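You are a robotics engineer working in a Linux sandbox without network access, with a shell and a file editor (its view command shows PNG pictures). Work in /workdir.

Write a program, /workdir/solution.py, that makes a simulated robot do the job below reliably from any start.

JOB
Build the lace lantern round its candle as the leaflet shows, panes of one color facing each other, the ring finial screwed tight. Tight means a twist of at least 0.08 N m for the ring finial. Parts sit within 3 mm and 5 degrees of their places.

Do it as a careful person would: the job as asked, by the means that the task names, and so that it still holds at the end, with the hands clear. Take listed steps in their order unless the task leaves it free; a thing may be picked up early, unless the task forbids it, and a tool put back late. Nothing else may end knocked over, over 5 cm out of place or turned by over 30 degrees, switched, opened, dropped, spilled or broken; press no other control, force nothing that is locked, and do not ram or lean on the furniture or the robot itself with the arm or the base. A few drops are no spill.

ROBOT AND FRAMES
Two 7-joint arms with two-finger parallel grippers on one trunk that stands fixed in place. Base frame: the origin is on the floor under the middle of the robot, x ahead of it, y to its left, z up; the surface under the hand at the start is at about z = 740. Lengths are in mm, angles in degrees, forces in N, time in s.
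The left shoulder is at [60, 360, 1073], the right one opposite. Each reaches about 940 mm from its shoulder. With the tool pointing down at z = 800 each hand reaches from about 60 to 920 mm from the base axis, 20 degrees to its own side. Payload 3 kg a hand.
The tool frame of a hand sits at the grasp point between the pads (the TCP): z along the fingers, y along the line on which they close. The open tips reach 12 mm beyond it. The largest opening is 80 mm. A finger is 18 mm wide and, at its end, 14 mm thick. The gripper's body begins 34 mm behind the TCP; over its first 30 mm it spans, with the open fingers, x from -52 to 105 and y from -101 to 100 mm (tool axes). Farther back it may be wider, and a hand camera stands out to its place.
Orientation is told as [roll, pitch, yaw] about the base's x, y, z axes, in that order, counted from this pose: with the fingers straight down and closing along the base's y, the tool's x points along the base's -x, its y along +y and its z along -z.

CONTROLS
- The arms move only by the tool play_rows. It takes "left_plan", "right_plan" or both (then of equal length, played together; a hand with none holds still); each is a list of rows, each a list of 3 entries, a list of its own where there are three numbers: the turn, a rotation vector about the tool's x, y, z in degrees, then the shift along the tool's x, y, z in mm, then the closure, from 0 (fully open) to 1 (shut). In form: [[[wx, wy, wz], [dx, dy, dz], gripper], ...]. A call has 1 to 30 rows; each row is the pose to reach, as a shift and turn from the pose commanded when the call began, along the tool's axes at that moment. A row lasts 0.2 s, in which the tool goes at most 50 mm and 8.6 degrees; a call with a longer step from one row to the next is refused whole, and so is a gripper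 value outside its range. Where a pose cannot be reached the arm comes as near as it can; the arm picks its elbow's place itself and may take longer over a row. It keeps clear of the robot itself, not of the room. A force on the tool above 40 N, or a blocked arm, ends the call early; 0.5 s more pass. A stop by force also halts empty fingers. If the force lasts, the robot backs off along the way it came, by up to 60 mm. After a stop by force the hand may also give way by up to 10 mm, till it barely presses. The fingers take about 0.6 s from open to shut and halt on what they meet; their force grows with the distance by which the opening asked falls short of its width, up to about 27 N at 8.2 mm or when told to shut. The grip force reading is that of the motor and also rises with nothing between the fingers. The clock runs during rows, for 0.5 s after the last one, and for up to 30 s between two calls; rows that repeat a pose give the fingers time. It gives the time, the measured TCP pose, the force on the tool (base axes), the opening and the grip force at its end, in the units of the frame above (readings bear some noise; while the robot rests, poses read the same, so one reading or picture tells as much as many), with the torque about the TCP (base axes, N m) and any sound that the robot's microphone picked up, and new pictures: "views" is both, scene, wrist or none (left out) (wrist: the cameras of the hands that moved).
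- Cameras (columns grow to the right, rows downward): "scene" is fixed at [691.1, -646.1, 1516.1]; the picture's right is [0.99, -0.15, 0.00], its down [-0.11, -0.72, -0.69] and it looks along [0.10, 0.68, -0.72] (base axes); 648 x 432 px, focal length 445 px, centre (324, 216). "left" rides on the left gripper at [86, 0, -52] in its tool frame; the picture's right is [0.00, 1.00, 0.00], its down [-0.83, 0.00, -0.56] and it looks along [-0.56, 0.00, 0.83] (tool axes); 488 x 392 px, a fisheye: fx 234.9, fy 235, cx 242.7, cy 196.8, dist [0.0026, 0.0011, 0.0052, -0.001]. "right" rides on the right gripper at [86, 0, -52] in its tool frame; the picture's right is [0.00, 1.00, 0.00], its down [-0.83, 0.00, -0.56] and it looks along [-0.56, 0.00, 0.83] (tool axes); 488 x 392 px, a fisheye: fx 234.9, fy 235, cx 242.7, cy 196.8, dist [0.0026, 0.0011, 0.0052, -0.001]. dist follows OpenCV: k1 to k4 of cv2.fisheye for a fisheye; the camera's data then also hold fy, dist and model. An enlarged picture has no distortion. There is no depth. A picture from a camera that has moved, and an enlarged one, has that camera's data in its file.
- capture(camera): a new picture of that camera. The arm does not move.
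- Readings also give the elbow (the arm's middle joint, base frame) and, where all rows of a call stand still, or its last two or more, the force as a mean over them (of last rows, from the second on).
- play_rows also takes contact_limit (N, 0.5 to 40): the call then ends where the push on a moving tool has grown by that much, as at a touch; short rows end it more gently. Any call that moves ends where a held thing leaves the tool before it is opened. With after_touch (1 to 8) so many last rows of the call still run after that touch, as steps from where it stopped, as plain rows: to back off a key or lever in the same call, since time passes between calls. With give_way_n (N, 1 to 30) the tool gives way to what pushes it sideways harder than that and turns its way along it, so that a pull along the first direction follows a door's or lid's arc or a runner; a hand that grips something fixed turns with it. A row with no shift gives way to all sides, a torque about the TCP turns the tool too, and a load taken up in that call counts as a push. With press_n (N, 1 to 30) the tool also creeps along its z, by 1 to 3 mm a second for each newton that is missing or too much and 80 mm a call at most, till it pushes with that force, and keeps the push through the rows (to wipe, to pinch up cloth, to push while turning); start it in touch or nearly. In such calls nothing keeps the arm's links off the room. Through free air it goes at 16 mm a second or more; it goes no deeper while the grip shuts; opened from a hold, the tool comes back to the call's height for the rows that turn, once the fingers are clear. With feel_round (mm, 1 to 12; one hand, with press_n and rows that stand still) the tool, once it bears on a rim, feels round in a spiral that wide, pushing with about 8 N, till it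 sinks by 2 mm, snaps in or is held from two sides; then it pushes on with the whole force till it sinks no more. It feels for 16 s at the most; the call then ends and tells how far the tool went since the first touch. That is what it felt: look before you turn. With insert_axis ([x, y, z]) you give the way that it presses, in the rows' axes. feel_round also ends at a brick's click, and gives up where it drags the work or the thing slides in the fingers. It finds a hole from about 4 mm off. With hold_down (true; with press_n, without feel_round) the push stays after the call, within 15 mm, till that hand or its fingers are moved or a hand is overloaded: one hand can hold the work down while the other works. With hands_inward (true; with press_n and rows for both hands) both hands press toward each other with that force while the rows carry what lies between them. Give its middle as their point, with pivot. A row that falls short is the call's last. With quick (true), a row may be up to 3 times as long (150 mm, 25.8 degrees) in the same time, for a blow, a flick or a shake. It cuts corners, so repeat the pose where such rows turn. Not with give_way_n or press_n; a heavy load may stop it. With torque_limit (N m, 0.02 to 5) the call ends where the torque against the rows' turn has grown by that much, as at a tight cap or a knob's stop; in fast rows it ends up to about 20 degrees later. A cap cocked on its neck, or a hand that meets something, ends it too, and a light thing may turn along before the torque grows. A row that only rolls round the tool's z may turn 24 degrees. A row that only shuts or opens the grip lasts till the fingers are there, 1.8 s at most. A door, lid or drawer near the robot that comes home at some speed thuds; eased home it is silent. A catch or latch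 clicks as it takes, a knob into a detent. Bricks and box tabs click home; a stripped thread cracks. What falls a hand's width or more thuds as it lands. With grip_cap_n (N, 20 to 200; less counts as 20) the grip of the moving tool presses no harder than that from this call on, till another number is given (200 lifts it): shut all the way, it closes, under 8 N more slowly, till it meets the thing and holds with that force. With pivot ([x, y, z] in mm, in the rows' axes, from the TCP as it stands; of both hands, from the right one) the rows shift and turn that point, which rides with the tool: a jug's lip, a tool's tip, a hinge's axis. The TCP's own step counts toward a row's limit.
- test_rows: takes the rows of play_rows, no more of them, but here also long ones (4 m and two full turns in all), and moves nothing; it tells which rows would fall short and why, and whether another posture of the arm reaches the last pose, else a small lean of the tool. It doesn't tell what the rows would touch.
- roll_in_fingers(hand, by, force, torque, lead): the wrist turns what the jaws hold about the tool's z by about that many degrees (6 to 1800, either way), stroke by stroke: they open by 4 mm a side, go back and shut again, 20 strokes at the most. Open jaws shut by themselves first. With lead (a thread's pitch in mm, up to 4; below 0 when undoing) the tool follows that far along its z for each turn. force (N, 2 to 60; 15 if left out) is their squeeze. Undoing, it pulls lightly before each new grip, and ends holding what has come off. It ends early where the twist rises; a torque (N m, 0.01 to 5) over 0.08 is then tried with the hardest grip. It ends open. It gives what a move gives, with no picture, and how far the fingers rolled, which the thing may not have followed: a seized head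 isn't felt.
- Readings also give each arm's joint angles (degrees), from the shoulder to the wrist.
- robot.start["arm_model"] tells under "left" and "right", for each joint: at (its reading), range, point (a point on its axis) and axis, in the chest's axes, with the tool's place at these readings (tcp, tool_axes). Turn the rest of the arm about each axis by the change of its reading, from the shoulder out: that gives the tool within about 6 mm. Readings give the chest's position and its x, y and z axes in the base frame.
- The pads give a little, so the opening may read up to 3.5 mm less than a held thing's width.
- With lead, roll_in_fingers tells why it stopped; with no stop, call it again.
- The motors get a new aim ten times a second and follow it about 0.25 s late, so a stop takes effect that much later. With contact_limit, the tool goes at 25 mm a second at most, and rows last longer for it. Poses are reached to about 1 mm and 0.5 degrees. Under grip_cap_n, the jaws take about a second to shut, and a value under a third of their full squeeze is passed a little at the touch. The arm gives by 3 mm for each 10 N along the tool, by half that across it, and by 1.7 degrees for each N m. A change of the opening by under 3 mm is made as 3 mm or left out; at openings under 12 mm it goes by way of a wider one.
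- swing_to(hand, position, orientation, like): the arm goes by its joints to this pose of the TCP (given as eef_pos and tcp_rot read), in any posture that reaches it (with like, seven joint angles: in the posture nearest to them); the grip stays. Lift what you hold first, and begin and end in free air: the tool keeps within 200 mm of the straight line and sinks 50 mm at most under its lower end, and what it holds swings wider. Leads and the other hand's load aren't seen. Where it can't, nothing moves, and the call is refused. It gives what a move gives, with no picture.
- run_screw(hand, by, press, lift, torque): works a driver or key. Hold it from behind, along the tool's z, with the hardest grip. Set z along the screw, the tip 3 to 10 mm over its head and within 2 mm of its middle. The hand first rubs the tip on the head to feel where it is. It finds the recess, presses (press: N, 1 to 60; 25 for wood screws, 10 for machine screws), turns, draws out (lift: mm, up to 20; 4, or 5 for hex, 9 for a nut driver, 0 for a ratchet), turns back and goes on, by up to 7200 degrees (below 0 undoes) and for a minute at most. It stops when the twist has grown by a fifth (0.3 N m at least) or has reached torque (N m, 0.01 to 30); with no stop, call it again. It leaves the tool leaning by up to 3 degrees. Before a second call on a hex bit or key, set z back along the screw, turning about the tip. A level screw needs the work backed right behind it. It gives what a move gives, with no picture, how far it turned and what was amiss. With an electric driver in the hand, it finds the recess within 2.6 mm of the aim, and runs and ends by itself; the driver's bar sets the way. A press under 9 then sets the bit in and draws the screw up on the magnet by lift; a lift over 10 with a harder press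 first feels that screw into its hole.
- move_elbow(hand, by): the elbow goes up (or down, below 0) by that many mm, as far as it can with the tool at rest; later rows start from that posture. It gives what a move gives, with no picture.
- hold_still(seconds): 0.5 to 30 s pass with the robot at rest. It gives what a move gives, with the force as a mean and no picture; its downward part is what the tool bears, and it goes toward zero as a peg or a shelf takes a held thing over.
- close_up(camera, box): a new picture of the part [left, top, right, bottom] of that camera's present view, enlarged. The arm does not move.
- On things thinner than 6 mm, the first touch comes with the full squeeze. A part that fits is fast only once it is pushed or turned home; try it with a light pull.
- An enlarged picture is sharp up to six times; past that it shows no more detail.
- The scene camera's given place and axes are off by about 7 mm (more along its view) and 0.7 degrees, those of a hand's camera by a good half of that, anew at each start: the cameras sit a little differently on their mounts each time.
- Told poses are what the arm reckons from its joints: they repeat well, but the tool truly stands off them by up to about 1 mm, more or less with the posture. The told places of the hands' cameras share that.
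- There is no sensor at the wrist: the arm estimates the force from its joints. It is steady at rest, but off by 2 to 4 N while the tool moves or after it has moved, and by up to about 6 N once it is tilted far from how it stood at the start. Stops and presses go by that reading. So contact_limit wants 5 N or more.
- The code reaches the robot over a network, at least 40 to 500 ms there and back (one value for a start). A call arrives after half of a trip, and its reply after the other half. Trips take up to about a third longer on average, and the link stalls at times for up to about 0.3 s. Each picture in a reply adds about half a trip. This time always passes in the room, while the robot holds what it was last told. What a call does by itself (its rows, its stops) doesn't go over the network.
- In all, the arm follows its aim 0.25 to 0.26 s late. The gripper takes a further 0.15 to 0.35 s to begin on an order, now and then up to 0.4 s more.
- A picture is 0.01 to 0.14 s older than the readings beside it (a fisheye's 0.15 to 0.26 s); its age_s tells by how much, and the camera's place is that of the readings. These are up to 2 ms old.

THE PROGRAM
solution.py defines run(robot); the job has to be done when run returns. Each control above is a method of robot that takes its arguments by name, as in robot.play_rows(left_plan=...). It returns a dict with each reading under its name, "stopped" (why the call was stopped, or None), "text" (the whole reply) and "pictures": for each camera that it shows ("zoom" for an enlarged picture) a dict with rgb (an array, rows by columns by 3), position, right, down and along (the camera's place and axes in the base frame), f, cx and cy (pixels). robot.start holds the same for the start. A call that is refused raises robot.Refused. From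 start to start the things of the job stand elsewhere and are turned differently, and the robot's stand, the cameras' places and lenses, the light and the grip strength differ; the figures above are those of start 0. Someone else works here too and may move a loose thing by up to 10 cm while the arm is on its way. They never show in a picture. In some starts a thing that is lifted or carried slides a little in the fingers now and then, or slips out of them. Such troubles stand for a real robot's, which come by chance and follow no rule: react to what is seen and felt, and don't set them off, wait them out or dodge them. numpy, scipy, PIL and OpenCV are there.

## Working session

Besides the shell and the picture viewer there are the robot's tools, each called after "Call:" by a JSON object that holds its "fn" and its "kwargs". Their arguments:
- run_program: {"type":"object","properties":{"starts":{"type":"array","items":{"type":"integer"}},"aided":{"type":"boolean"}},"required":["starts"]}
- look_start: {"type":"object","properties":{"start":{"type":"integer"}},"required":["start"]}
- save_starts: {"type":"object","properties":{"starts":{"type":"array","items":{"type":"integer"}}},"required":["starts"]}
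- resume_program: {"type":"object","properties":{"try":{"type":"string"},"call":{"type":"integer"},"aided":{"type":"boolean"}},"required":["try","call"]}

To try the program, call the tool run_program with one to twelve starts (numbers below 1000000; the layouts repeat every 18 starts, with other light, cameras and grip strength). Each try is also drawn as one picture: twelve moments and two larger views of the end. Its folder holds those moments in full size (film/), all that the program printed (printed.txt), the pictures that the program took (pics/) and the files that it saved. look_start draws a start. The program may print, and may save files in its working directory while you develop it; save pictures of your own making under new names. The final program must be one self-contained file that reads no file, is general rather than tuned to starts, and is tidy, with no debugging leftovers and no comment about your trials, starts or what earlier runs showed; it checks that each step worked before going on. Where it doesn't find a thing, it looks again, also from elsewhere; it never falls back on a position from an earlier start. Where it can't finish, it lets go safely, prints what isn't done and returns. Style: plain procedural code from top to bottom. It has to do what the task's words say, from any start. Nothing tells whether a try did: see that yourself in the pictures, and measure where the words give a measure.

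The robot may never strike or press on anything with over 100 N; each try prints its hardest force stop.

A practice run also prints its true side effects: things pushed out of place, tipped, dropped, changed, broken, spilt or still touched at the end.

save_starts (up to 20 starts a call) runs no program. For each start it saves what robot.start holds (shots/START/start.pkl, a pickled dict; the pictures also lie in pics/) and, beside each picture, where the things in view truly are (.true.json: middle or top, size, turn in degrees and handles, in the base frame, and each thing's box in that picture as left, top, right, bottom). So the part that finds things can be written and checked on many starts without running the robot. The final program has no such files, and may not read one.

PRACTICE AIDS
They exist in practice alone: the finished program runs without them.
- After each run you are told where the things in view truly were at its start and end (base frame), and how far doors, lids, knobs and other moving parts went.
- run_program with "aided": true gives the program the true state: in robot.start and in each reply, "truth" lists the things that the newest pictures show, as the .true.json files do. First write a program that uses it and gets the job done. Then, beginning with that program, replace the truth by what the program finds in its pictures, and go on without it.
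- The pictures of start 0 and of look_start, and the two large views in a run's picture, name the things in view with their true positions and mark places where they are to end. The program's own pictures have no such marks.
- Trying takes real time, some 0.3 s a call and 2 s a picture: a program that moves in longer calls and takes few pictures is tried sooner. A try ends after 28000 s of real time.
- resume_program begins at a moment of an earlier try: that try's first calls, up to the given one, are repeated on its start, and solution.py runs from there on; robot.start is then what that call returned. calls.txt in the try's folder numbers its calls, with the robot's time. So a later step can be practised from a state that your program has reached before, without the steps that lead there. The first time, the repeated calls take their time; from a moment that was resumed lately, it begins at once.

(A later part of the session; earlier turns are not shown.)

View /workdir/pics/scene_a.png

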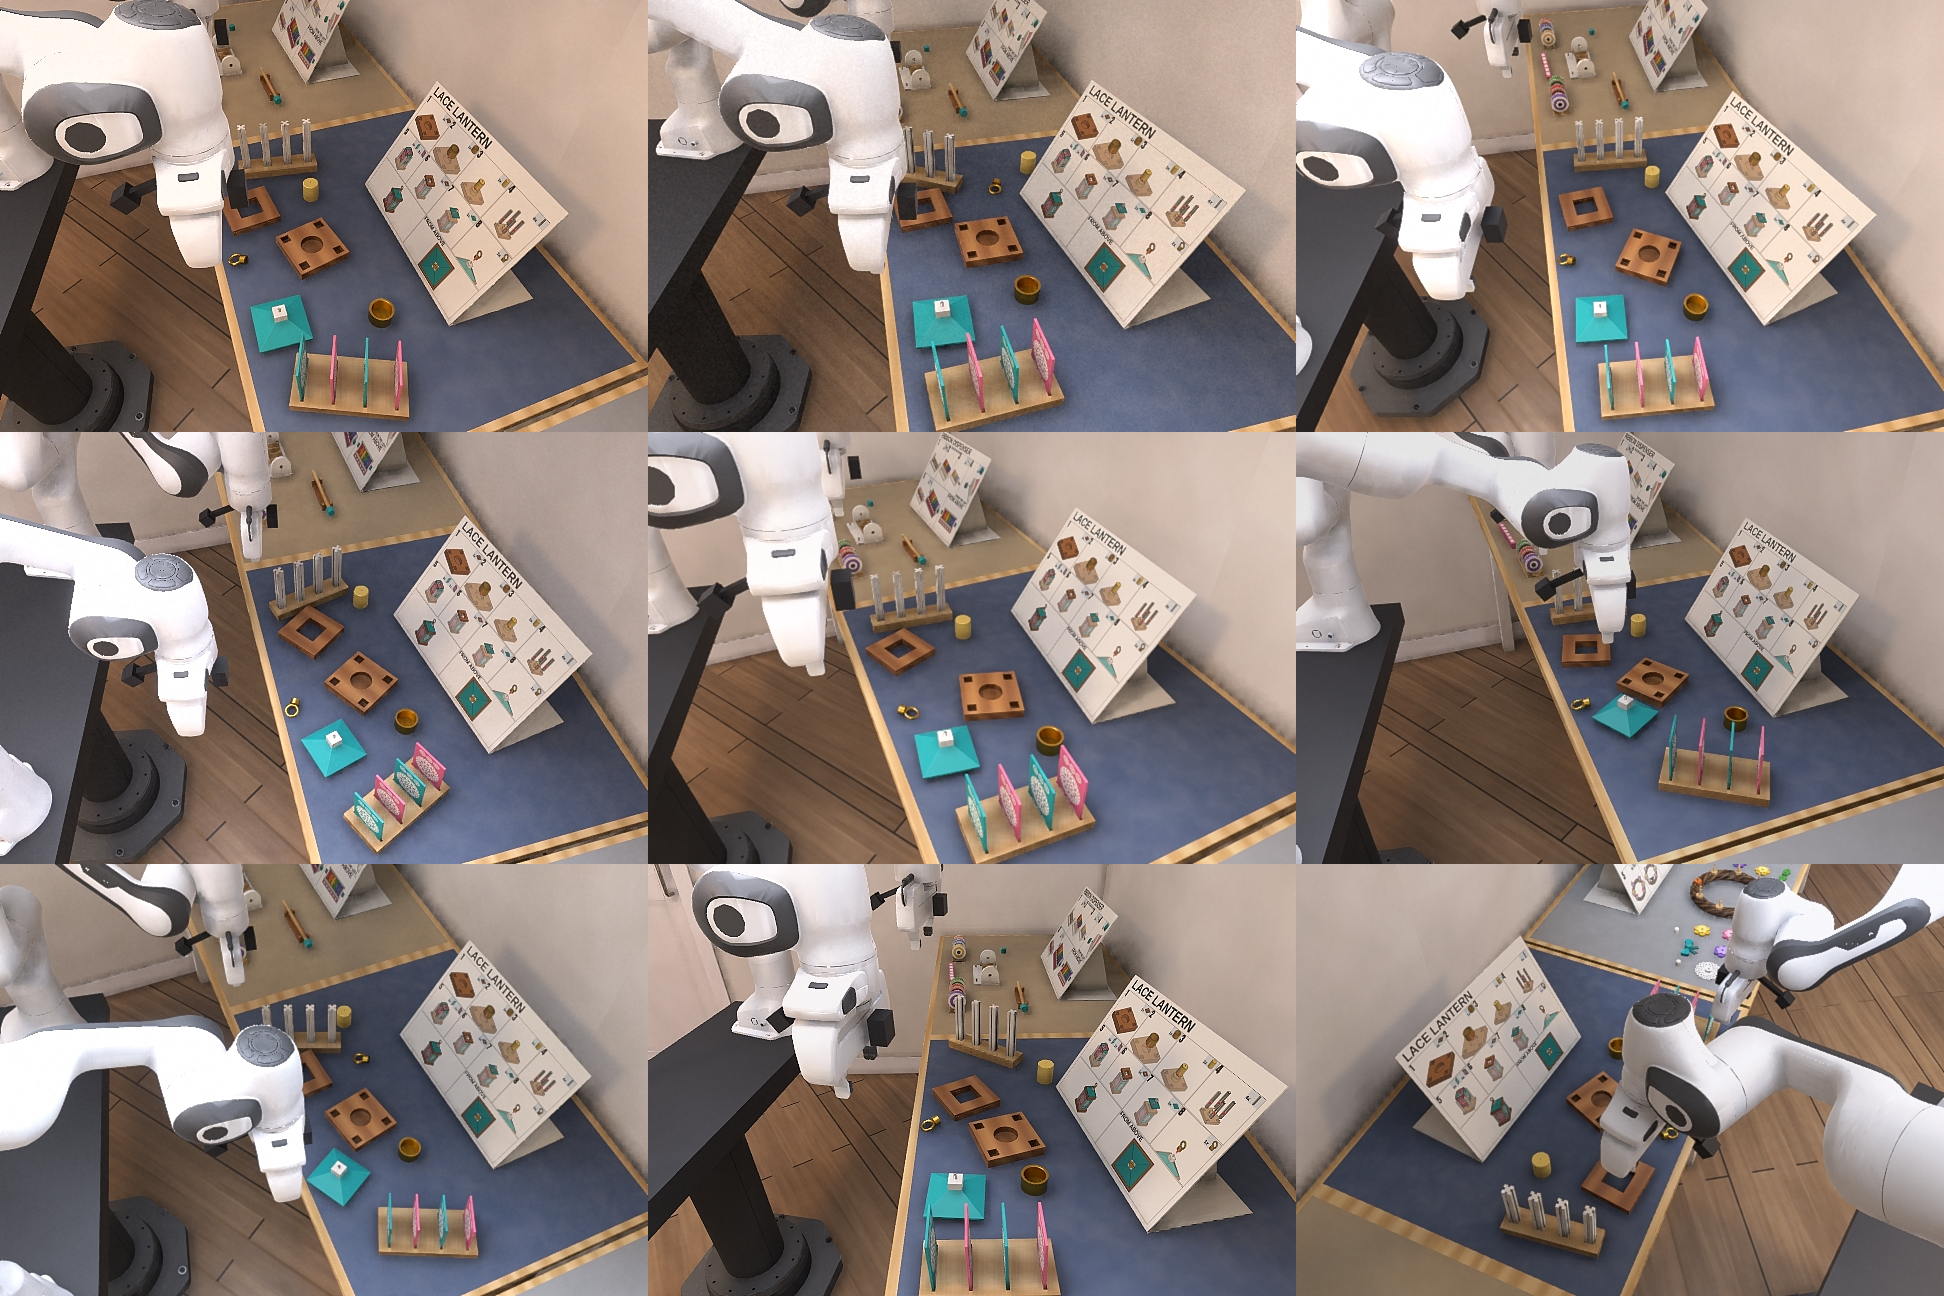

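View /workdir/pics/scene_b.png

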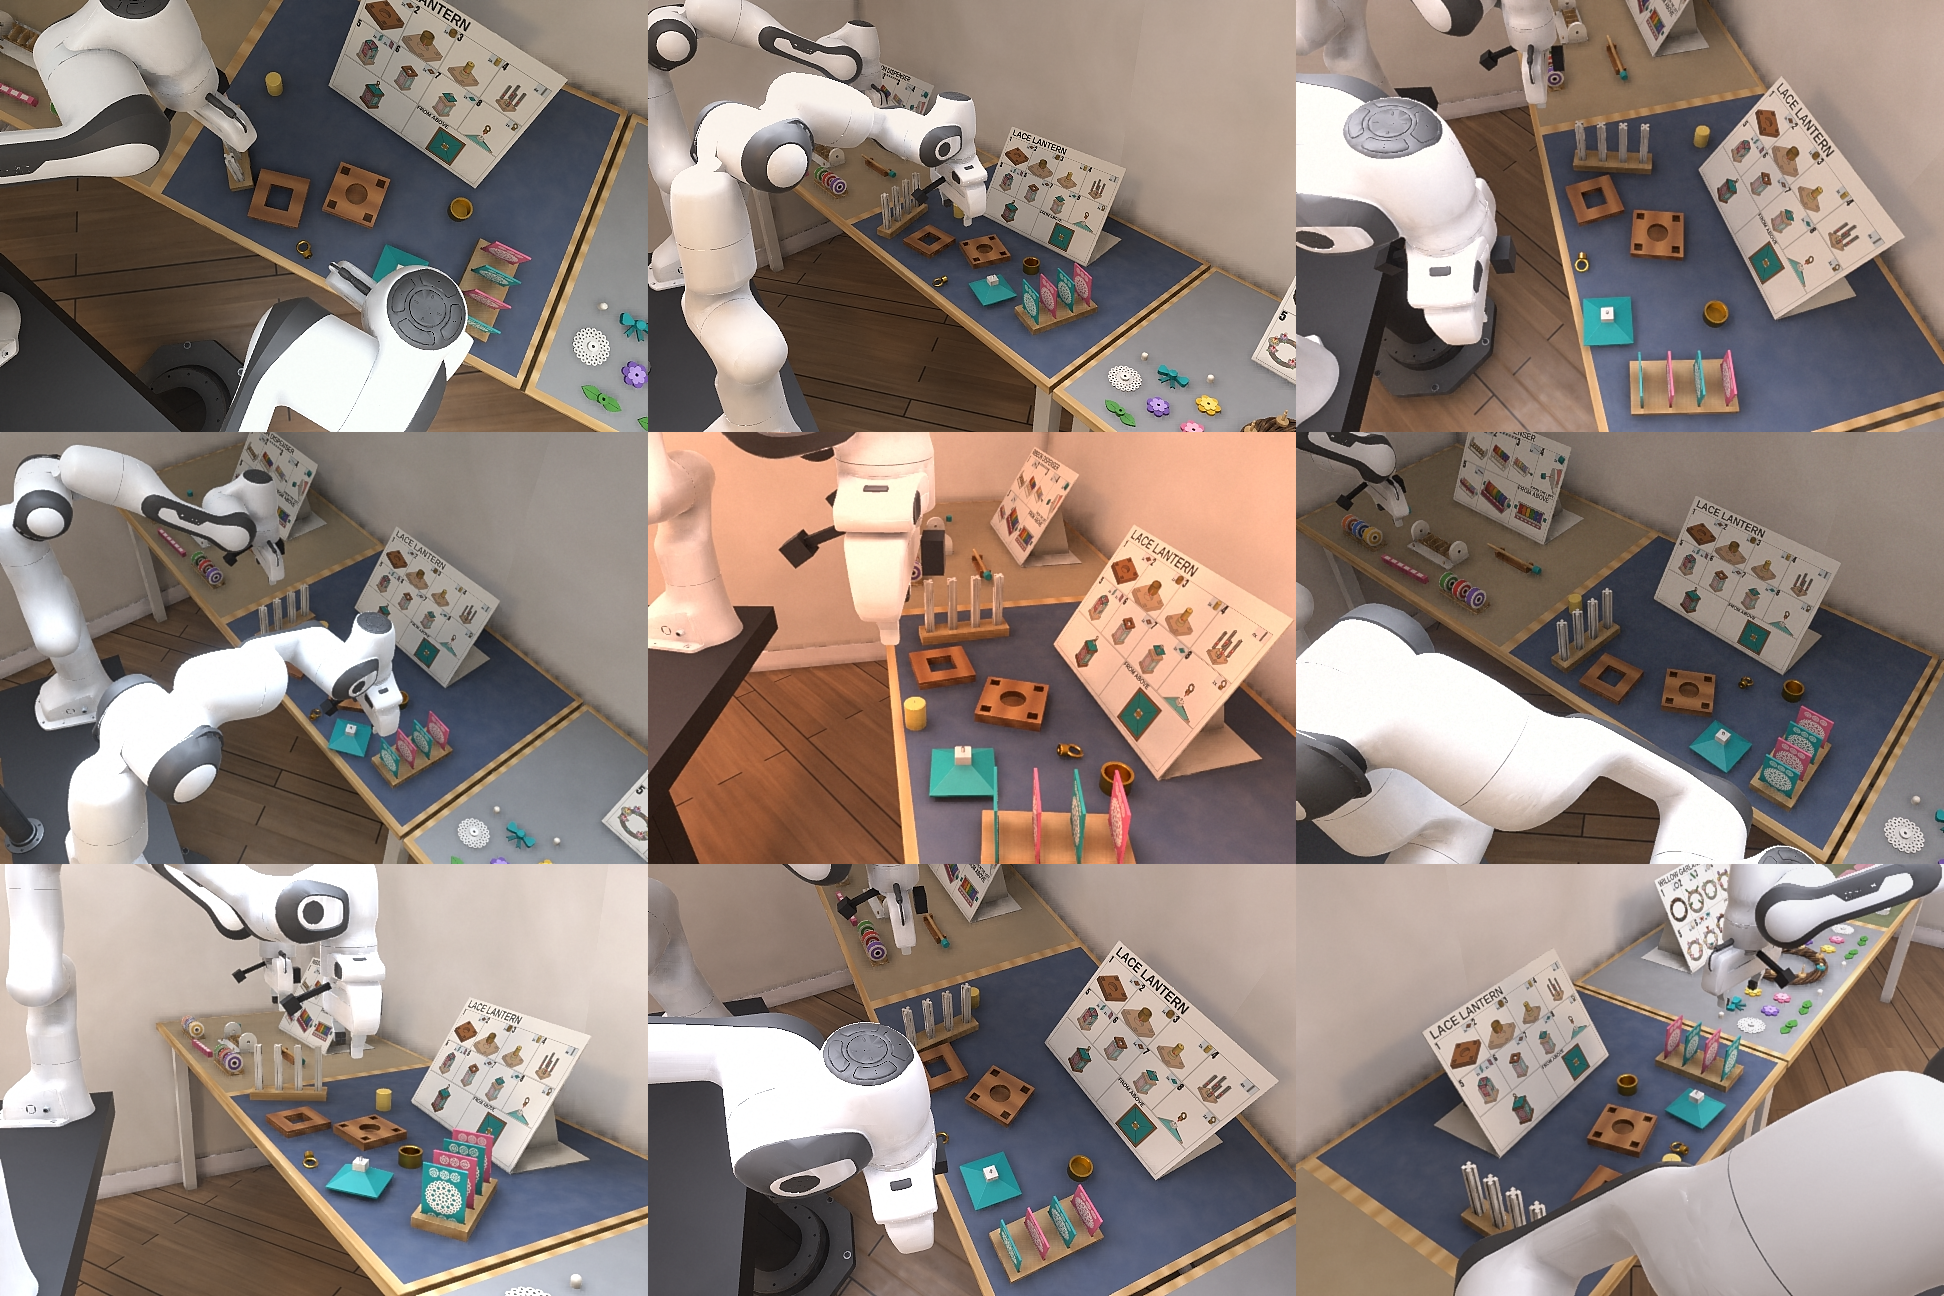

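```bash
cd /workdir; cat > dump.py <<'E'
import json,pickle,sys
for s in range(18):
    th={}
    allt=[]
    for c in ('scene','left','right'):
        for t in json.load(open(f'shots/{s}/pics/000_{c}.true.json'))['things']:
            k=(t['name'],tuple(t['centre']))
            th[k]=t
    out=[]
    for nm in ('lantern plinth','candle socket','votive candle','post stand','pane stand','crown frame','lantern roof','ring finial'):
        for k,t in th.items():
            if k[0]==nm: out.append('%s(%d,%d,%d)'%(nm.split()[-1][:5] if 'stand' not in nm else nm[:4],t['centre'][0],t['centre'][1],t['yaw']))
    oth=set(k[0] for k in th)-set(('lantern plinth','candle socket','votive candle','post stand','pane stand','crown frame','lantern roof','ring finial','grooved post','pink lace pane','teal lace pane'))
    print(s,' '.join(out), len(oth))
E
python3 dump.py
cat > solution.py <<'E'
import numpy as np
from PIL import Image
def run(robot):
    for i,box in enumerate([[360,75,576,330],[380,90,470,190],[440,130,560,250],[380,170,470,290],[420,200,520,310],[230,280,330,360],[220,240,260,280],[270,210,355,285],[230,110,330,185],[280,320,420,425],[360,290,405,335]]):
        r=robot.close_up(camera='scene',box=box)
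        print({k:(v if k!='rgb' else v.shape) for k,v in r['pictures']['zoom'].items()})
    r=robot.close_up(camera='right',box=[200,110,400,260])
    print({k:(v if k!='rgb' else v.shape) for k,v in r['pictures']['zoom'].items()})
    print(r['text'])
    print(r.keys())
E
```

```text
0 plint(769,-31,-68) socke(878,-217,-27) candl(789,136,160) post(718,252,1) pane(793,-344,-14) frame(639,104,-74) roof(686,-206,-82) finia(607,-38,-113) 0
1 plint(782,-78,-79) socke(847,-219,-72) candl(900,195,59) post(632,159,-21) pane(771,-413,13) frame(639,34,-74) roof(692,-282,-83) finia(812,114,-16) 0
2 plint(791,-119,-111) socke(879,-254,-59) candl(810,133,-31) post(697,218,6) pane(787,-413,5) frame(639,34,-74) roof(686,-275,-86) finia(603,-126,-114) 0
3 plint(767,-117,-47) socke(851,-227,78) candl(792,133,34) post(664,153,25) frame(663,42,-43) roof(693,-276,-63) finia(610,-173,-22) 1
4 plint(800,-132,-97) socke(874,-278,177) candl(790,99,23) post(676,188,5) pane(783,-415,8) frame(635,57,-57) roof(686,-256,-88) finia(632,-142,64) 0
5 plint(780,19,-44) socke(922,-137,11) candl(786,236,-64) post(671,345,6) pane(837,-278,-21) frame(647,168,-96) roof(701,-84,-46) finia(611,-30,-93) 0
6 plint(752,-44,-67) socke(838,-146,-66) candl(780,257,169) post(657,206,-12) frame(639,104,-74) roof(672,-175,-49) finia(794,130,-122) 1
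7 plint(758,-46,-61) socke(822,-157,-50) candl(823,190,42) post(662,293,-24) pane(769,-344,11) frame(652,80,-51) roof(692,-211,-83) finia(596,-26,-48) 0
8 plint(756,1,-102) socke(814,-153,-50) candl(757,220,76) post(651,318,19) pane(733,-309,11) frame(610,148,-85) roof(627,-116,23) finia(581,-14,-25) 0
9 plint(769,-80,-73) socke(882,-280,131) candl(862,236,6) post(688,207,50) pane(769,-415,11) frame(657,51,-65) roof(685,-259,-75) finia(603,-65,158) 0
10 plint(789,-11,-99) socke(863,-146,95) candl(828,213,-126) post(653,270,28) frame(672,120,-72) roof(713,-175,-96) finia(607,-68,-96) 1
11 plint(781,-76,-99) socke(877,-278,-97) candl(931,212,-78) post(690,151,-8) frame(639,34,-74) roof(656,-276,179) finia(605,-138,-5) 1
12 plint(737,57,55) socke(847,-30,49) candl(762,306,129) post(668,379,14) pane(787,-201,7) frame(640,243,-55) roof(665,-81,-42) finia(613,32,127) 0
13 plint(742,91,-103) socke(886,-106,14) candl(568,38,-126) post(647,358,13) frame(603,210,-74) roof(654,-88,-88) finia(831,-34,100) 1
14 plint(749,-198,-51) socke(937,-360,-4) candl(730,214,135) frame(640,-44,-74) roof(692,-353,-83) finia(881,-265,97) 2
15 plint(746,39,-72) socke(781,-114,132) candl(831,189,-88) post(619,332,-17) pane(796,-290,47) frame(603,140,-74) roof(656,-176,-38) finia(585,-67,-6) 0
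16 plint(730,21,-48) socke(844,-195,-5) candl(735,335,-154) post(627,236,17) pane(733,-309,11) frame(601,132,-77) roof(656,-176,-83) finia(573,-59,126) 0
17 plint(755,26,-65) socke(854,-84,31) candl(598,45,2) frame(639,175,-74) roof(692,-141,-83) finia(637,-22,89) 2
```

Call:
{"fn": "run_program", "kwargs": {"starts": [0], "aided": true}}

```text
start 0: the program ran to its end; ended at 2 s after 12 calls; force stops 0; side effects: none; picture: runs/002_start0/film.png
truly, at the start (base frame, mm): lantern plinth middle [769.0, -31.0, 750.0], turned -68.0 degrees; candle socket middle [878.0, -217.0, 755.0], turned -27.0 degrees; votive candle middle [789.0, 136.0, 764.0], turned 160.0 degrees; grooved post middle [796.0, 253.0, 814.0], turned -89.0 degrees; grooved post middle [744.0, 252.0, 814.0], turned -89.0 degrees; grooved post middle [692.0, 251.0, 814.0], turned -89.0 degrees; grooved post middle [640.0, 250.0, 814.0], turned -89.0 degrees; pink lace pane middle [765.0, -337.0, 799.0], turned -104.0 degrees; teal lace pane middle [715.0, -325.0, 799.0], turned -104.0 degrees; teal lace pane middle [816.0, -349.0, 799.0], turned -104.0 degrees; pink lace pane middle [866.0, -362.0, 799.0], turned -104.0 degrees; crown frame middle [639.0, 104.0, 749.0], turned -74.0 degrees; lantern roof middle [686.0, -206.0, 770.0], turned -82.0 degrees; ring finial middle [607.0, -38.0, 747.0], turned -113.0 degrees; post stand middle [718.0, 252.0, 751.0], turned 1.0 degrees; pane stand middle [793.0, -344.0, 750.0], turned -14.0 degrees
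truly, at the end (base frame, mm): lantern plinth middle [769.0, -31.0, 750.0], turned -68.0 degrees; candle socket middle [878.0, -217.0, 755.0], turned -27.0 degrees; votive candle middle [789.0, 136.0, 764.0], turned 160.0 degrees; grooved post middle [796.0, 253.0, 814.0], turned -89.0 degrees; grooved post middle [744.0, 252.0, 814.0], turned -89.0 degrees; grooved post middle [692.0, 251.0, 814.0], turned -89.0 degrees; grooved post middle [640.0, 250.0, 814.0], turned -89.0 degrees; pink lace pane middle [765.0, -337.0, 799.0], turned -104.0 degrees; teal lace pane middle [715.0, -325.0, 799.0], turned -104.0 degrees; teal lace pane middle [816.0, -349.0, 799.0], turned -104.0 degrees; pink lace pane middle [866.0, -362.0, 799.0], turned -104.0 degrees; crown frame middle [639.0, 104.0, 749.0], turned -74.0 degrees; lantern roof middle [686.0, -206.0, 770.0], turned -82.0 degrees; ring finial middle [607.0, -38.0, 747.0], turned -113.0 degrees; post stand middle [718.0, 252.0, 751.0], turned 1.0 degrees; pane stand middle [793.0, -344.0, 750.0], turned -14.0 degrees
6, 'age_s': 0.026, 'rgb': (432, 648, 3)}
{'position': array([ 691.1, -646.1, 1516.1]), 'right': array([ 0.9889, -0.1484,  0.    ]), 'down': array([-0.1075, -0.7161, -0.6897]), 'along': array([ 0.1024,  0.6821, -0.7241]), 'f': 1603.2, 'cx': -39.6, 'cy': 165.6, 'age_s': 0.029, 'rgb': (432, 648, 3)}
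{'position': array([ 691.1, -646.1, 1516.1]), 'right': array([ 0.9889, -0.1484,  0.    ]), 'down': array([-0.1075, -0.7161, -0.6897]), 'along': array([ 0.1024,  0.6821, -0.7241]), 'f': 1748.9, 'cx': -249.4, 'cy': 62.8, 'age_s': 0.022, 'rgb': (432, 648, 3)}
{'position': array([ 691.1, -646.1, 1516.1]), 'right': array([ 0.9889, -0.1484,  0.    ]), 'down': array([-0.1075, -0.7161, -0.6897]), 'along': array([ 0.1024,  0.6821, -0.7241]), 'f': 2404.8, 'cx': 561.6, 'cy': -345.6, 'age_s': 0.038, 'rgb': (432, 648, 3)}
{'position': array([ 691.1, -646.1, 1516.1]), 'right': array([ 0.9889, -0.1484,  0.    ]), 'down': array([-0.1075, -0.7161, -0.6897]), 'along': array([ 0.1024,  0.6821, -0.7241]), 'f': 4809.6, 'cx': 1231.2, 'cy': -259.2, 'age_s': 0.031, 'rgb': (432, 648, 3)}
{'position': array([ 691.1, -646.1, 1516.1]), 'right': array([ 0.9889, -0.1484,  0.    ]), 'down': array([-0.1075, -0.7161, -0.6897]), 'along': array([ 0.1024,  0.6821, -0.7241]), 'f': 2565.1, 'cx': 390.2, 'cy': 34.6, 'age_s': 0.027, 'rgb': (432, 648, 3)}
{'position': array([ 691.1, -646.1, 1516.1]), 'right': array([ 0.9889, -0.1484,  0.    ]), 'down': array([-0.1075, -0.7161, -0.6897]), 'along': array([ 0.1024,  0.6821, -0.7241]), 'f': 2565.1, 'cx': 577.4, 'cy': 610.6, 'age_s': 0.02, 'rgb': (432, 648, 3)}
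{'position': array([ 691.1, -646.1, 1516.1]), 'right': array([ 0.9889, -0.1484,  0.    ]), 'down': array([-0.1075, -0.7161, -0.6897]), 'along': array([ 0.1024,  0.6821, -0.7241]), 'f': 1832.2, 'cx': 217.0, 'cy': -427.9, 'age_s': 0.033, 'rgb': (432, 648, 3)}
{'position': array([ 691.1, -646.1, 1516.1]), 'right': array([ 0.9889, -0.1484,  0.    ]), 'down': array([-0.1075, -0.7161, -0.6897]), 'along': array([ 0.1024,  0.6821, -0.7241]), 'f': 4275.2, 'cx': -237.6, 'cy': -710.4, 'age_s': 0.016, 'rgb': (432, 648, 3)}
{'position': array([ 526.7, -229.6, 1114.7]), 'right': array([ 3.e-04,  1.e+00, -2.e-03]), 'down': array([0.8256, 0.0009, 0.5644]), 'along': array([ 0.5644, -0.0018, -0.8256]), 'f': 474.2, 'cx': 91.1, 'cy': 275.9, 'age_s': 0.217, 'rgb': (488, 488, 3)}
2.02 times; it has an f, cx and cy of its own
dict_keys(['stopped', 'text', '2.02 times; it has an f, cx and cy of its own', 'truth', 'pictures'])
```

```bash
cd /workdir; ls -R runs/002_start0 | head -60; cat runs/002_start0/calls.txt; python3 - <<'E'
import cv2,numpy as np,glob
fs=sorted(glob.glob('/workdir/runs/002_start0/pics/*zoom*.png'))
print(fs)
ims=[cv2.imread(f) for f in fs]
cv2.imwrite('/workdir/pics/m1.png',np.vstack([np.hstack(ims[1:3]),np.hstack(ims[3:5])]))
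cv2.imwrite('/workdir/pics/m2.png',np.vstack([np.hstack(ims[5:8]),np.hstack(ims[8:11])]))
E
```

```text
runs/002_start0:
calls.txt
film
film.png
pics
printed.txt
solution.py

runs/002_start0/film:
00_0s.png
01_0s.png
02_0s.png
03_0s.png
04_0s.png
05_0s.png
06_2s.png
07_2s.png
08_2s.png
09_2s.png
10_2s.png
11_2s.png

runs/002_start0/pics:
000_left.json
000_left.png
000_right.json
000_right.png
000_scene.json
000_scene.png
001_zoom.json
001_zoom.png
002_zoom.json
002_zoom.png
003_zoom.json
003_zoom.png
004_zoom.json
004_zoom.png
005_zoom.json
005_zoom.png
006_zoom.json
006_zoom.png
007_zoom.json
007_zoom.png
008_zoom.json
008_zoom.png
009_zoom.json
009_zoom.png
010_zoom.json
010_zoom.png
011_zoom.json
011_zoom.png
012_zoom.json
012_zoom.png
1 0.1 s close_up
2 0.2 s close_up
3 0.4 s close_up
4 0.6 s close_up
5 0.7 s close_up
6 0.9 s close_up
7 1.0 s close_up
8 1.4 s close_up
9 1.5 s close_up
10 1.7 s close_up
11 1.9 s close_up
12 2.0 s close_up
['/workdir/runs/002_start0/pics/001_zoom.png', '/workdir/runs/002_start0/pics/002_zoom.png', '/workdir/runs/002_start0/pics/003_zoom.png', '/workdir/runs/002_start0/pics/004_zoom.png', '/workdir/runs/002_start0/pics/005_zoom.png', '/workdir/runs/002_start0/pics/006_zoom.png', '/workdir/runs/002_start0/pics/007_zoom.png', '/workdir/runs/002_start0/pics/008_zoom.png', '/workdir/runs/002_start0/pics/009_zoom.png', '/workdir/runs/002_start0/pics/010_zoom.png', '/workdir/runs/002_start0/pics/011_zoom.png', '/workdir/runs/002_start0/pics/012_zoom.png']
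```

View /workdir/pics/m1.png

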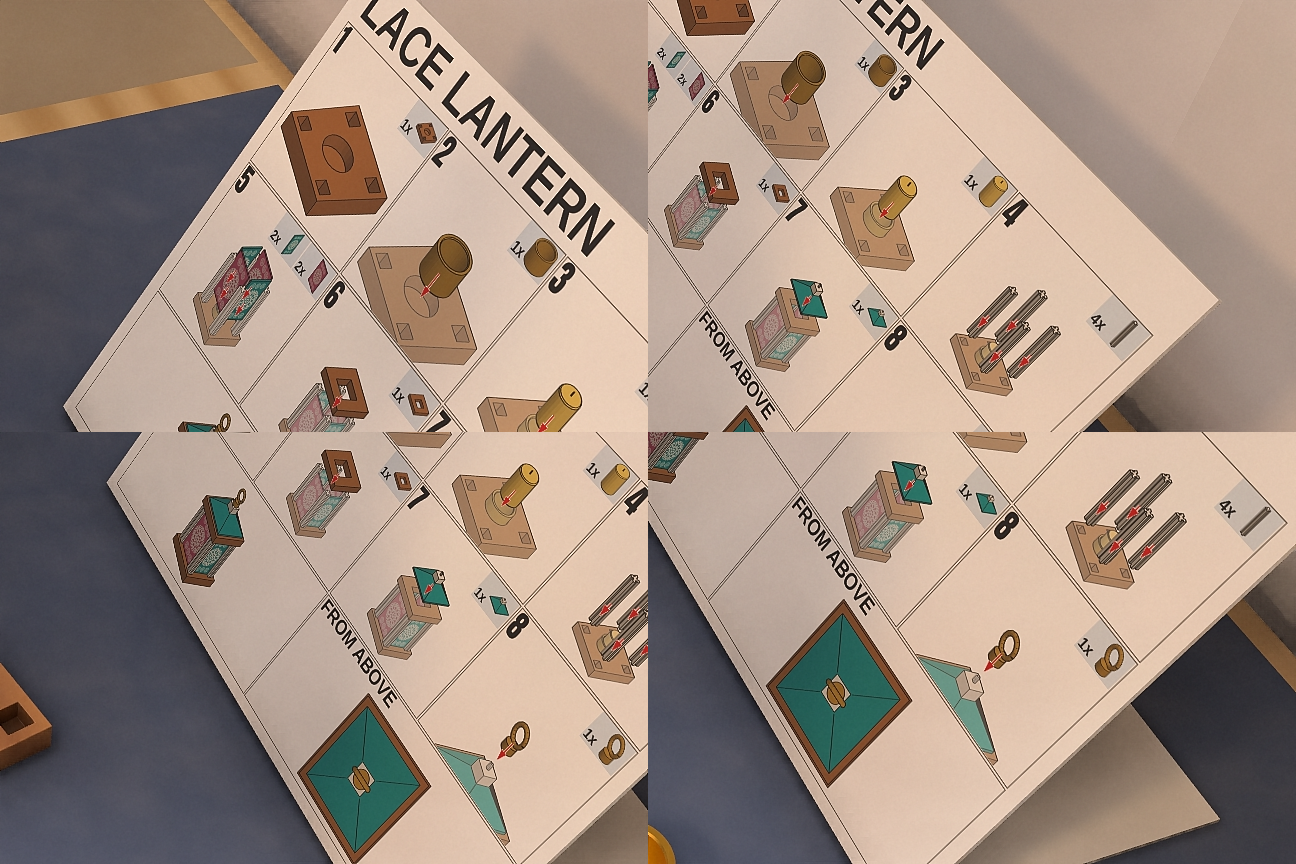

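View /workdir/pics/m2.png

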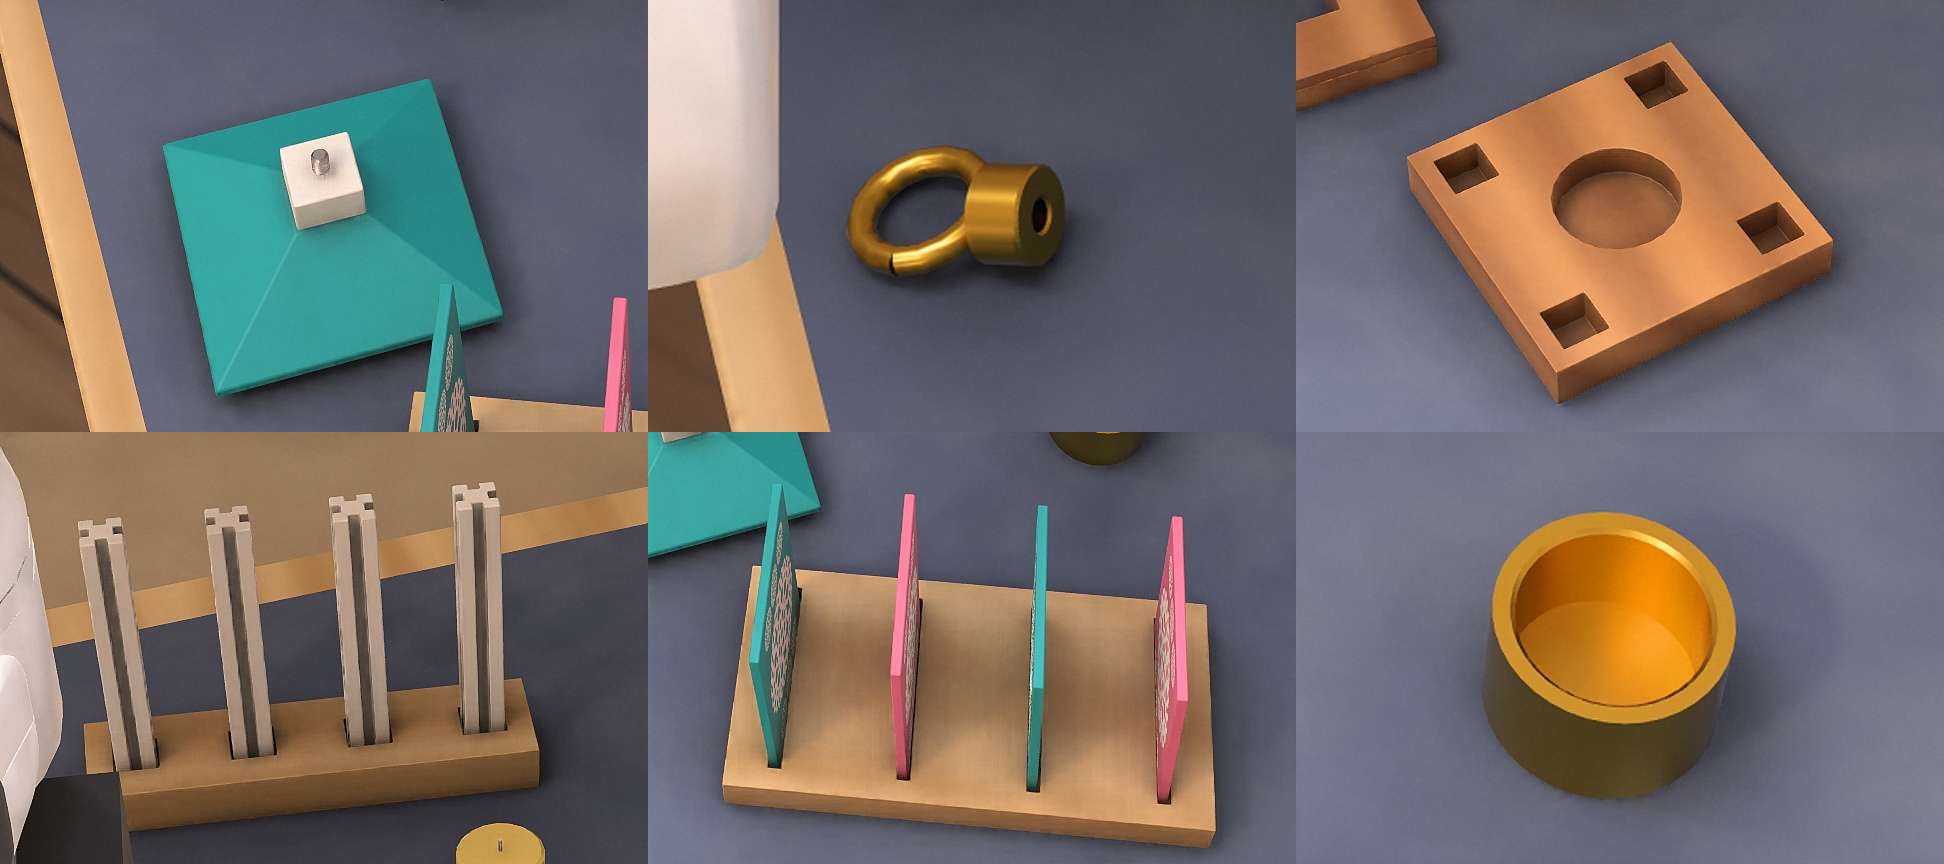

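```bash
cd /workdir; python3 - <<'E'
import pickle,numpy as np,json
from scipy.spatial.transform import Rotation as Rot
np.set_printoptions(precision=3,suppress=True,linewidth=200)
R0=np.diag([-1,1,-1.])
for s in range(18):
    st=pickle.load(open(f'shots/{s}/start.pkl','rb'))
    o=[]
    for h in ('left','right'):
        R=Rot.from_euler('xyz',st[h+'_tcp_rot'],degrees=True).as_matrix()@R0
        p=st['pictures'][h]
        o.append((R.T@(p['position']-st[h+'_eef_pos'])).round(1).tolist())
        o.append((R.T@p['along']).round(3).tolist()); o.append(p['f']); o.append(p['rgb'].shape[:2])
    print(s,*o,st['chest position'], st['arm_model']['left']['point'][0],st['pictures']['left'].get('model'))
    t=[x for c in ('scene','left','right') for x in json.load(open(f'shots/{s}/pics/000_{c}.true.json'))['things']]
    po=sorted(set(tuple(x['centre'][:2]) for x in t if 'post' in x['name'] and 'stand' not in x['name']))
    pa=sorted(set(tuple(x['centre'][:2]) for x in t if 'lace pane' in x['name']))
    print('     ',po,pa)
E
python3 - <<'E'
import cv2,numpy as np
ims=[cv2.imread(f'/workdir/shots/{s}/pics/000_right.png') for s in (0,3,5,9,12,13,14,15)]
cv2.imwrite('/workdir/pics/m1.png',np.vstack([np.hstack(ims[:4]),np.hstack(ims[4:])]))
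E
```

```text
0 [86.4, -0.4, -51.3] [-0.563, -0.001, 0.826] 234.9 (392, 488) [86.9, -0.5, -53.2] [-0.563, -0.001, 0.827] 234.9 (392, 488) [-0.1, 0.1, 1073.1] [60.0, 360.0, 0.0] fisheye
      [(640.0, 250.0), (692.0, 251.0), (744.0, 252.0), (796.0, 253.0)] [(715.0, -325.0), (765.0, -337.0), (816.0, -349.0), (866.0, -362.0)]
1 [86.6, 0.0, -51.5] [-0.563, -0.0, 0.826] 234.9 (392, 488) [86.9, 0.5, -53.2] [-0.563, 0.0, 0.827] 234.9 (392, 488) [-0.1, 0.1, 1073.0] [60.0, 360.0, 0.0] fisheye
      [(559.0, 187.0), (608.0, 168.0), (656.0, 149.0), (705.0, 131.0)] [(692.0, -431.0), (743.0, -420.0), (794.0, -408.0), (844.0, -396.0)]
2 [85.9, -0.1, -51.6] [-0.563, -0.001, 0.827] 234.9 (392, 488) [86.0, -0.5, -53.1] [-0.562, -0.001, 0.827] 234.9 (392, 488) [0.2, 0.1, 1073.0] [60.0, 360.0, 0.0] fisheye
      [(620.0, 209.0), (672.0, 215.0), (723.0, 220.0), (775.0, 226.0)] [(707.0, -420.0), (759.0, -415.0), (810.0, -410.0), (862.0, -406.0)]
3 [86.3, -0.1, -50.9] [-0.562, 0.0, 0.827] 234.9 (392, 488) [86.5, -0.7, -52.6] [-0.562, 0.001, 0.827] 234.9 (392, 488) [-0.0, 0.2, 1073.0] [60.0, 360.0, 0.0] fisheye
      [(593.0, 120.0), (640.0, 142.0), (688.0, 164.0), (735.0, 186.0)] [(741.0, -451.0), (783.0, -421.0), (825.0, -390.0), (867.0, -359.0)]
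4 [86.1, 0.3, -51.3] [-0.563, 0.0, 0.827] 234.9 (392, 488) [85.3, 0.0, -53.2] [-0.562, -0.0, 0.827] 234.9 (392, 488) [0.0, 0.0, 1073.1] [60.0, 360.0, 0.0] fisheye
      [(598.0, 181.0), (650.0, 186.0), (702.0, 190.0), (754.0, 195.0)] [(703.0, -425.0), (754.0, -419.0), (806.0, -412.0), (858.0, -405.0)]
5 [86.5, -0.1, -51.4] [-0.563, 0.0, 0.826] 234.9 (392, 488) [86.3, 0.1, -52.6] [-0.563, -0.0, 0.826] 234.9 (392, 488) [0.0, 0.1, 1072.9] [60.0, 360.0, 0.0] fisheye
      [(593.0, 337.0), (645.0, 342.0), (697.0, 348.0), (749.0, 353.0)] [(762.0, -249.0), (811.0, -268.0), (859.0, -287.0), (908.0, -305.0)]
6 [86.3, 0.2, -51.8] [-0.562, -0.002, 0.827] 234.9 (392, 488) [86.3, -0.4, -52.4] [-0.563, -0.001, 0.827] 234.9 (392, 488) [-0.1, -0.1, 1073.0] [60.0, 360.0, 0.0] fisheye
      [(581.0, 222.0), (632.0, 211.0), (683.0, 201.0), (734.0, 190.0)] [(742.0, -314.0), (793.0, -327.0), (843.0, -339.0), (894.0, -351.0)]
7 [86.4, 0.2, -51.6] [-0.561, -0.001, 0.828] 234.9 (392, 488) [85.8, 0.2, -52.9] [-0.562, -0.001, 0.828] 234.9 (392, 488) [-0.1, -0.3, 1073.0] [60.0, 360.0, 0.0] fisheye
      [(591.0, 325.0), (638.0, 304.0), (686.0, 282.0), (733.0, 261.0)] [(690.0, -360.0), (741.0, -350.0), (792.0, -340.0), (843.0, -330.0)]
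8 [86.4, -0.3, -51.3] [-0.562, 0.0, 0.827] 234.9 (392, 488) [87.1, -0.1, -53.0] [-0.562, 0.0, 0.828] 234.9 (392, 488) [-0.1, 0.1, 1073.0] [60.0, 360.0, 0.0] fisheye
      [(577.0, 293.0), (626.0, 310.0), (675.0, 327.0), (725.0, 343.0)] [(654.0, -324.0), (705.0, -314.0), (756.0, -304.0), (807.0, -294.0)]
9 [86.2, 0.3, -51.2] [-0.563, -0.0, 0.827] 234.9 (392, 488) [85.8, 0.4, -52.6] [-0.563, -0.001, 0.827] 234.9 (392, 488) [-0.2, -0.0, 1073.1] [60.0, 360.0, 0.0] fisheye
      [(637.0, 148.0), (671.0, 188.0), (705.0, 227.0), (739.0, 267.0)] [(690.0, -430.0), (741.0, -420.0), (792.0, -410.0), (843.0, -400.0)]
10 [86.3, 0.4, -51.2] [-0.563, 0.0, 0.827] 234.9 (392, 488) [85.6, -0.5, -53.4] [-0.562, 0.001, 0.827] 234.9 (392, 488) [0.0, 0.0, 1073.1] [60.0, 360.0, 0.0] fisheye
      [(584.0, 234.0), (630.0, 258.0), (676.0, 282.0), (722.0, 307.0)] [(735.0, -320.0), (787.0, -324.0), (839.0, -328.0), (890.0, -331.0)]
11 [86.2, -0.3, -51.5] [-0.562, -0.001, 0.827] 234.9 (392, 488) [87.1, -0.3, -52.8] [-0.561, -0.001, 0.828] 234.9 (392, 488) [-0.1, -0.0, 1073.1] [60.0, 360.0, 0.0] fisheye
      [(613.0, 161.0), (665.0, 154.0), (716.0, 148.0), (768.0, 141.0)] [(709.0, -411.0), (761.0, -413.0), (813.0, -415.0), (865.0, -418.0)]
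12 [86.6, -0.1, -51.6] [-0.562, -0.0, 0.827] 234.9 (392, 488) [86.7, -0.7, -53.0] [-0.562, 0.0, 0.827] 234.9 (392, 488) [0.1, 0.1, 1072.7] [60.0, 360.0, 0.0] fisheye
      [(592.0, 360.0), (643.0, 373.0), (693.0, 385.0), (744.0, 397.0)] [(707.0, -211.0), (759.0, -205.0), (810.0, -198.0), (862.0, -191.0)]
13 [86.7, -0.1, -51.2] [-0.563, 0.001, 0.826] 234.9 (392, 488) [87.1, 0.0, -53.0] [-0.563, 0.001, 0.826] 234.9 (392, 488) [0.2, 0.0, 1073.2] [60.0, 360.0, 0.0] fisheye
      [(571.0, 339.0), (621.0, 352.0), (672.0, 364.0), (722.0, 376.0)] [(699.0, -219.0), (751.0, -220.0), (803.0, -222.0), (855.0, -223.0)]
14 [86.4, -0.3, -51.6] [-0.563, 0.0, 0.827] 234.9 (392, 488) [86.7, -0.7, -53.1] [-0.562, 0.0, 0.827] 234.9 (392, 488) [-0.0, -0.0, 1073.0] [60.0, 360.0, 0.0] fisheye
      [(587.0, 74.0), (639.0, 81.0), (690.0, 87.0), (742.0, 93.0)] [(690.0, -501.0), (741.0, -491.0), (792.0, -481.0), (843.0, -471.0)]
15 [86.5, 0.4, -51.6] [-0.563, 0.0, 0.826] 234.9 (392, 488) [85.6, 0.6, -52.9] [-0.562, -0.0, 0.827] 234.9 (392, 488) [-0.1, -0.0, 1072.9] [60.0, 360.0, 0.0] fisheye
      [(544.0, 355.0), (594.0, 339.0), (644.0, 324.0), (693.0, 308.0)] [(741.0, -349.0), (777.0, -311.0), (812.0, -273.0), (848.0, -235.0)]
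16 [86.4, 0.1, -51.6] [-0.562, 0.001, 0.827] 234.9 (392, 488) [85.8, 0.4, -52.9] [-0.562, -0.0, 0.827] 234.9 (392, 488) [0.1, 0.0, 1073.0] [60.0, 360.0, 0.0] fisheye
      [(553.0, 212.0), (602.0, 228.0), (652.0, 244.0), (701.0, 259.0)] [(654.0, -324.0), (705.0, -314.0), (756.0, -304.0), (807.0, -294.0)]
17 [86.7, -0.0, -51.4] [-0.562, 0.002, 0.827] 234.9 (392, 488) [87.3, 0.4, -53.2] [-0.562, 0.003, 0.827] 234.9 (392, 488) [0.1, -0.0, 1073.0] [60.0, 360.0, 0.0] fisheye
      [(623.0, 348.0), (674.0, 358.0), (725.0, 368.0), (776.0, 378.0)] [(711.0, -284.0), (762.0, -273.0), (813.0, -263.0), (863.0, -252.0)]
```

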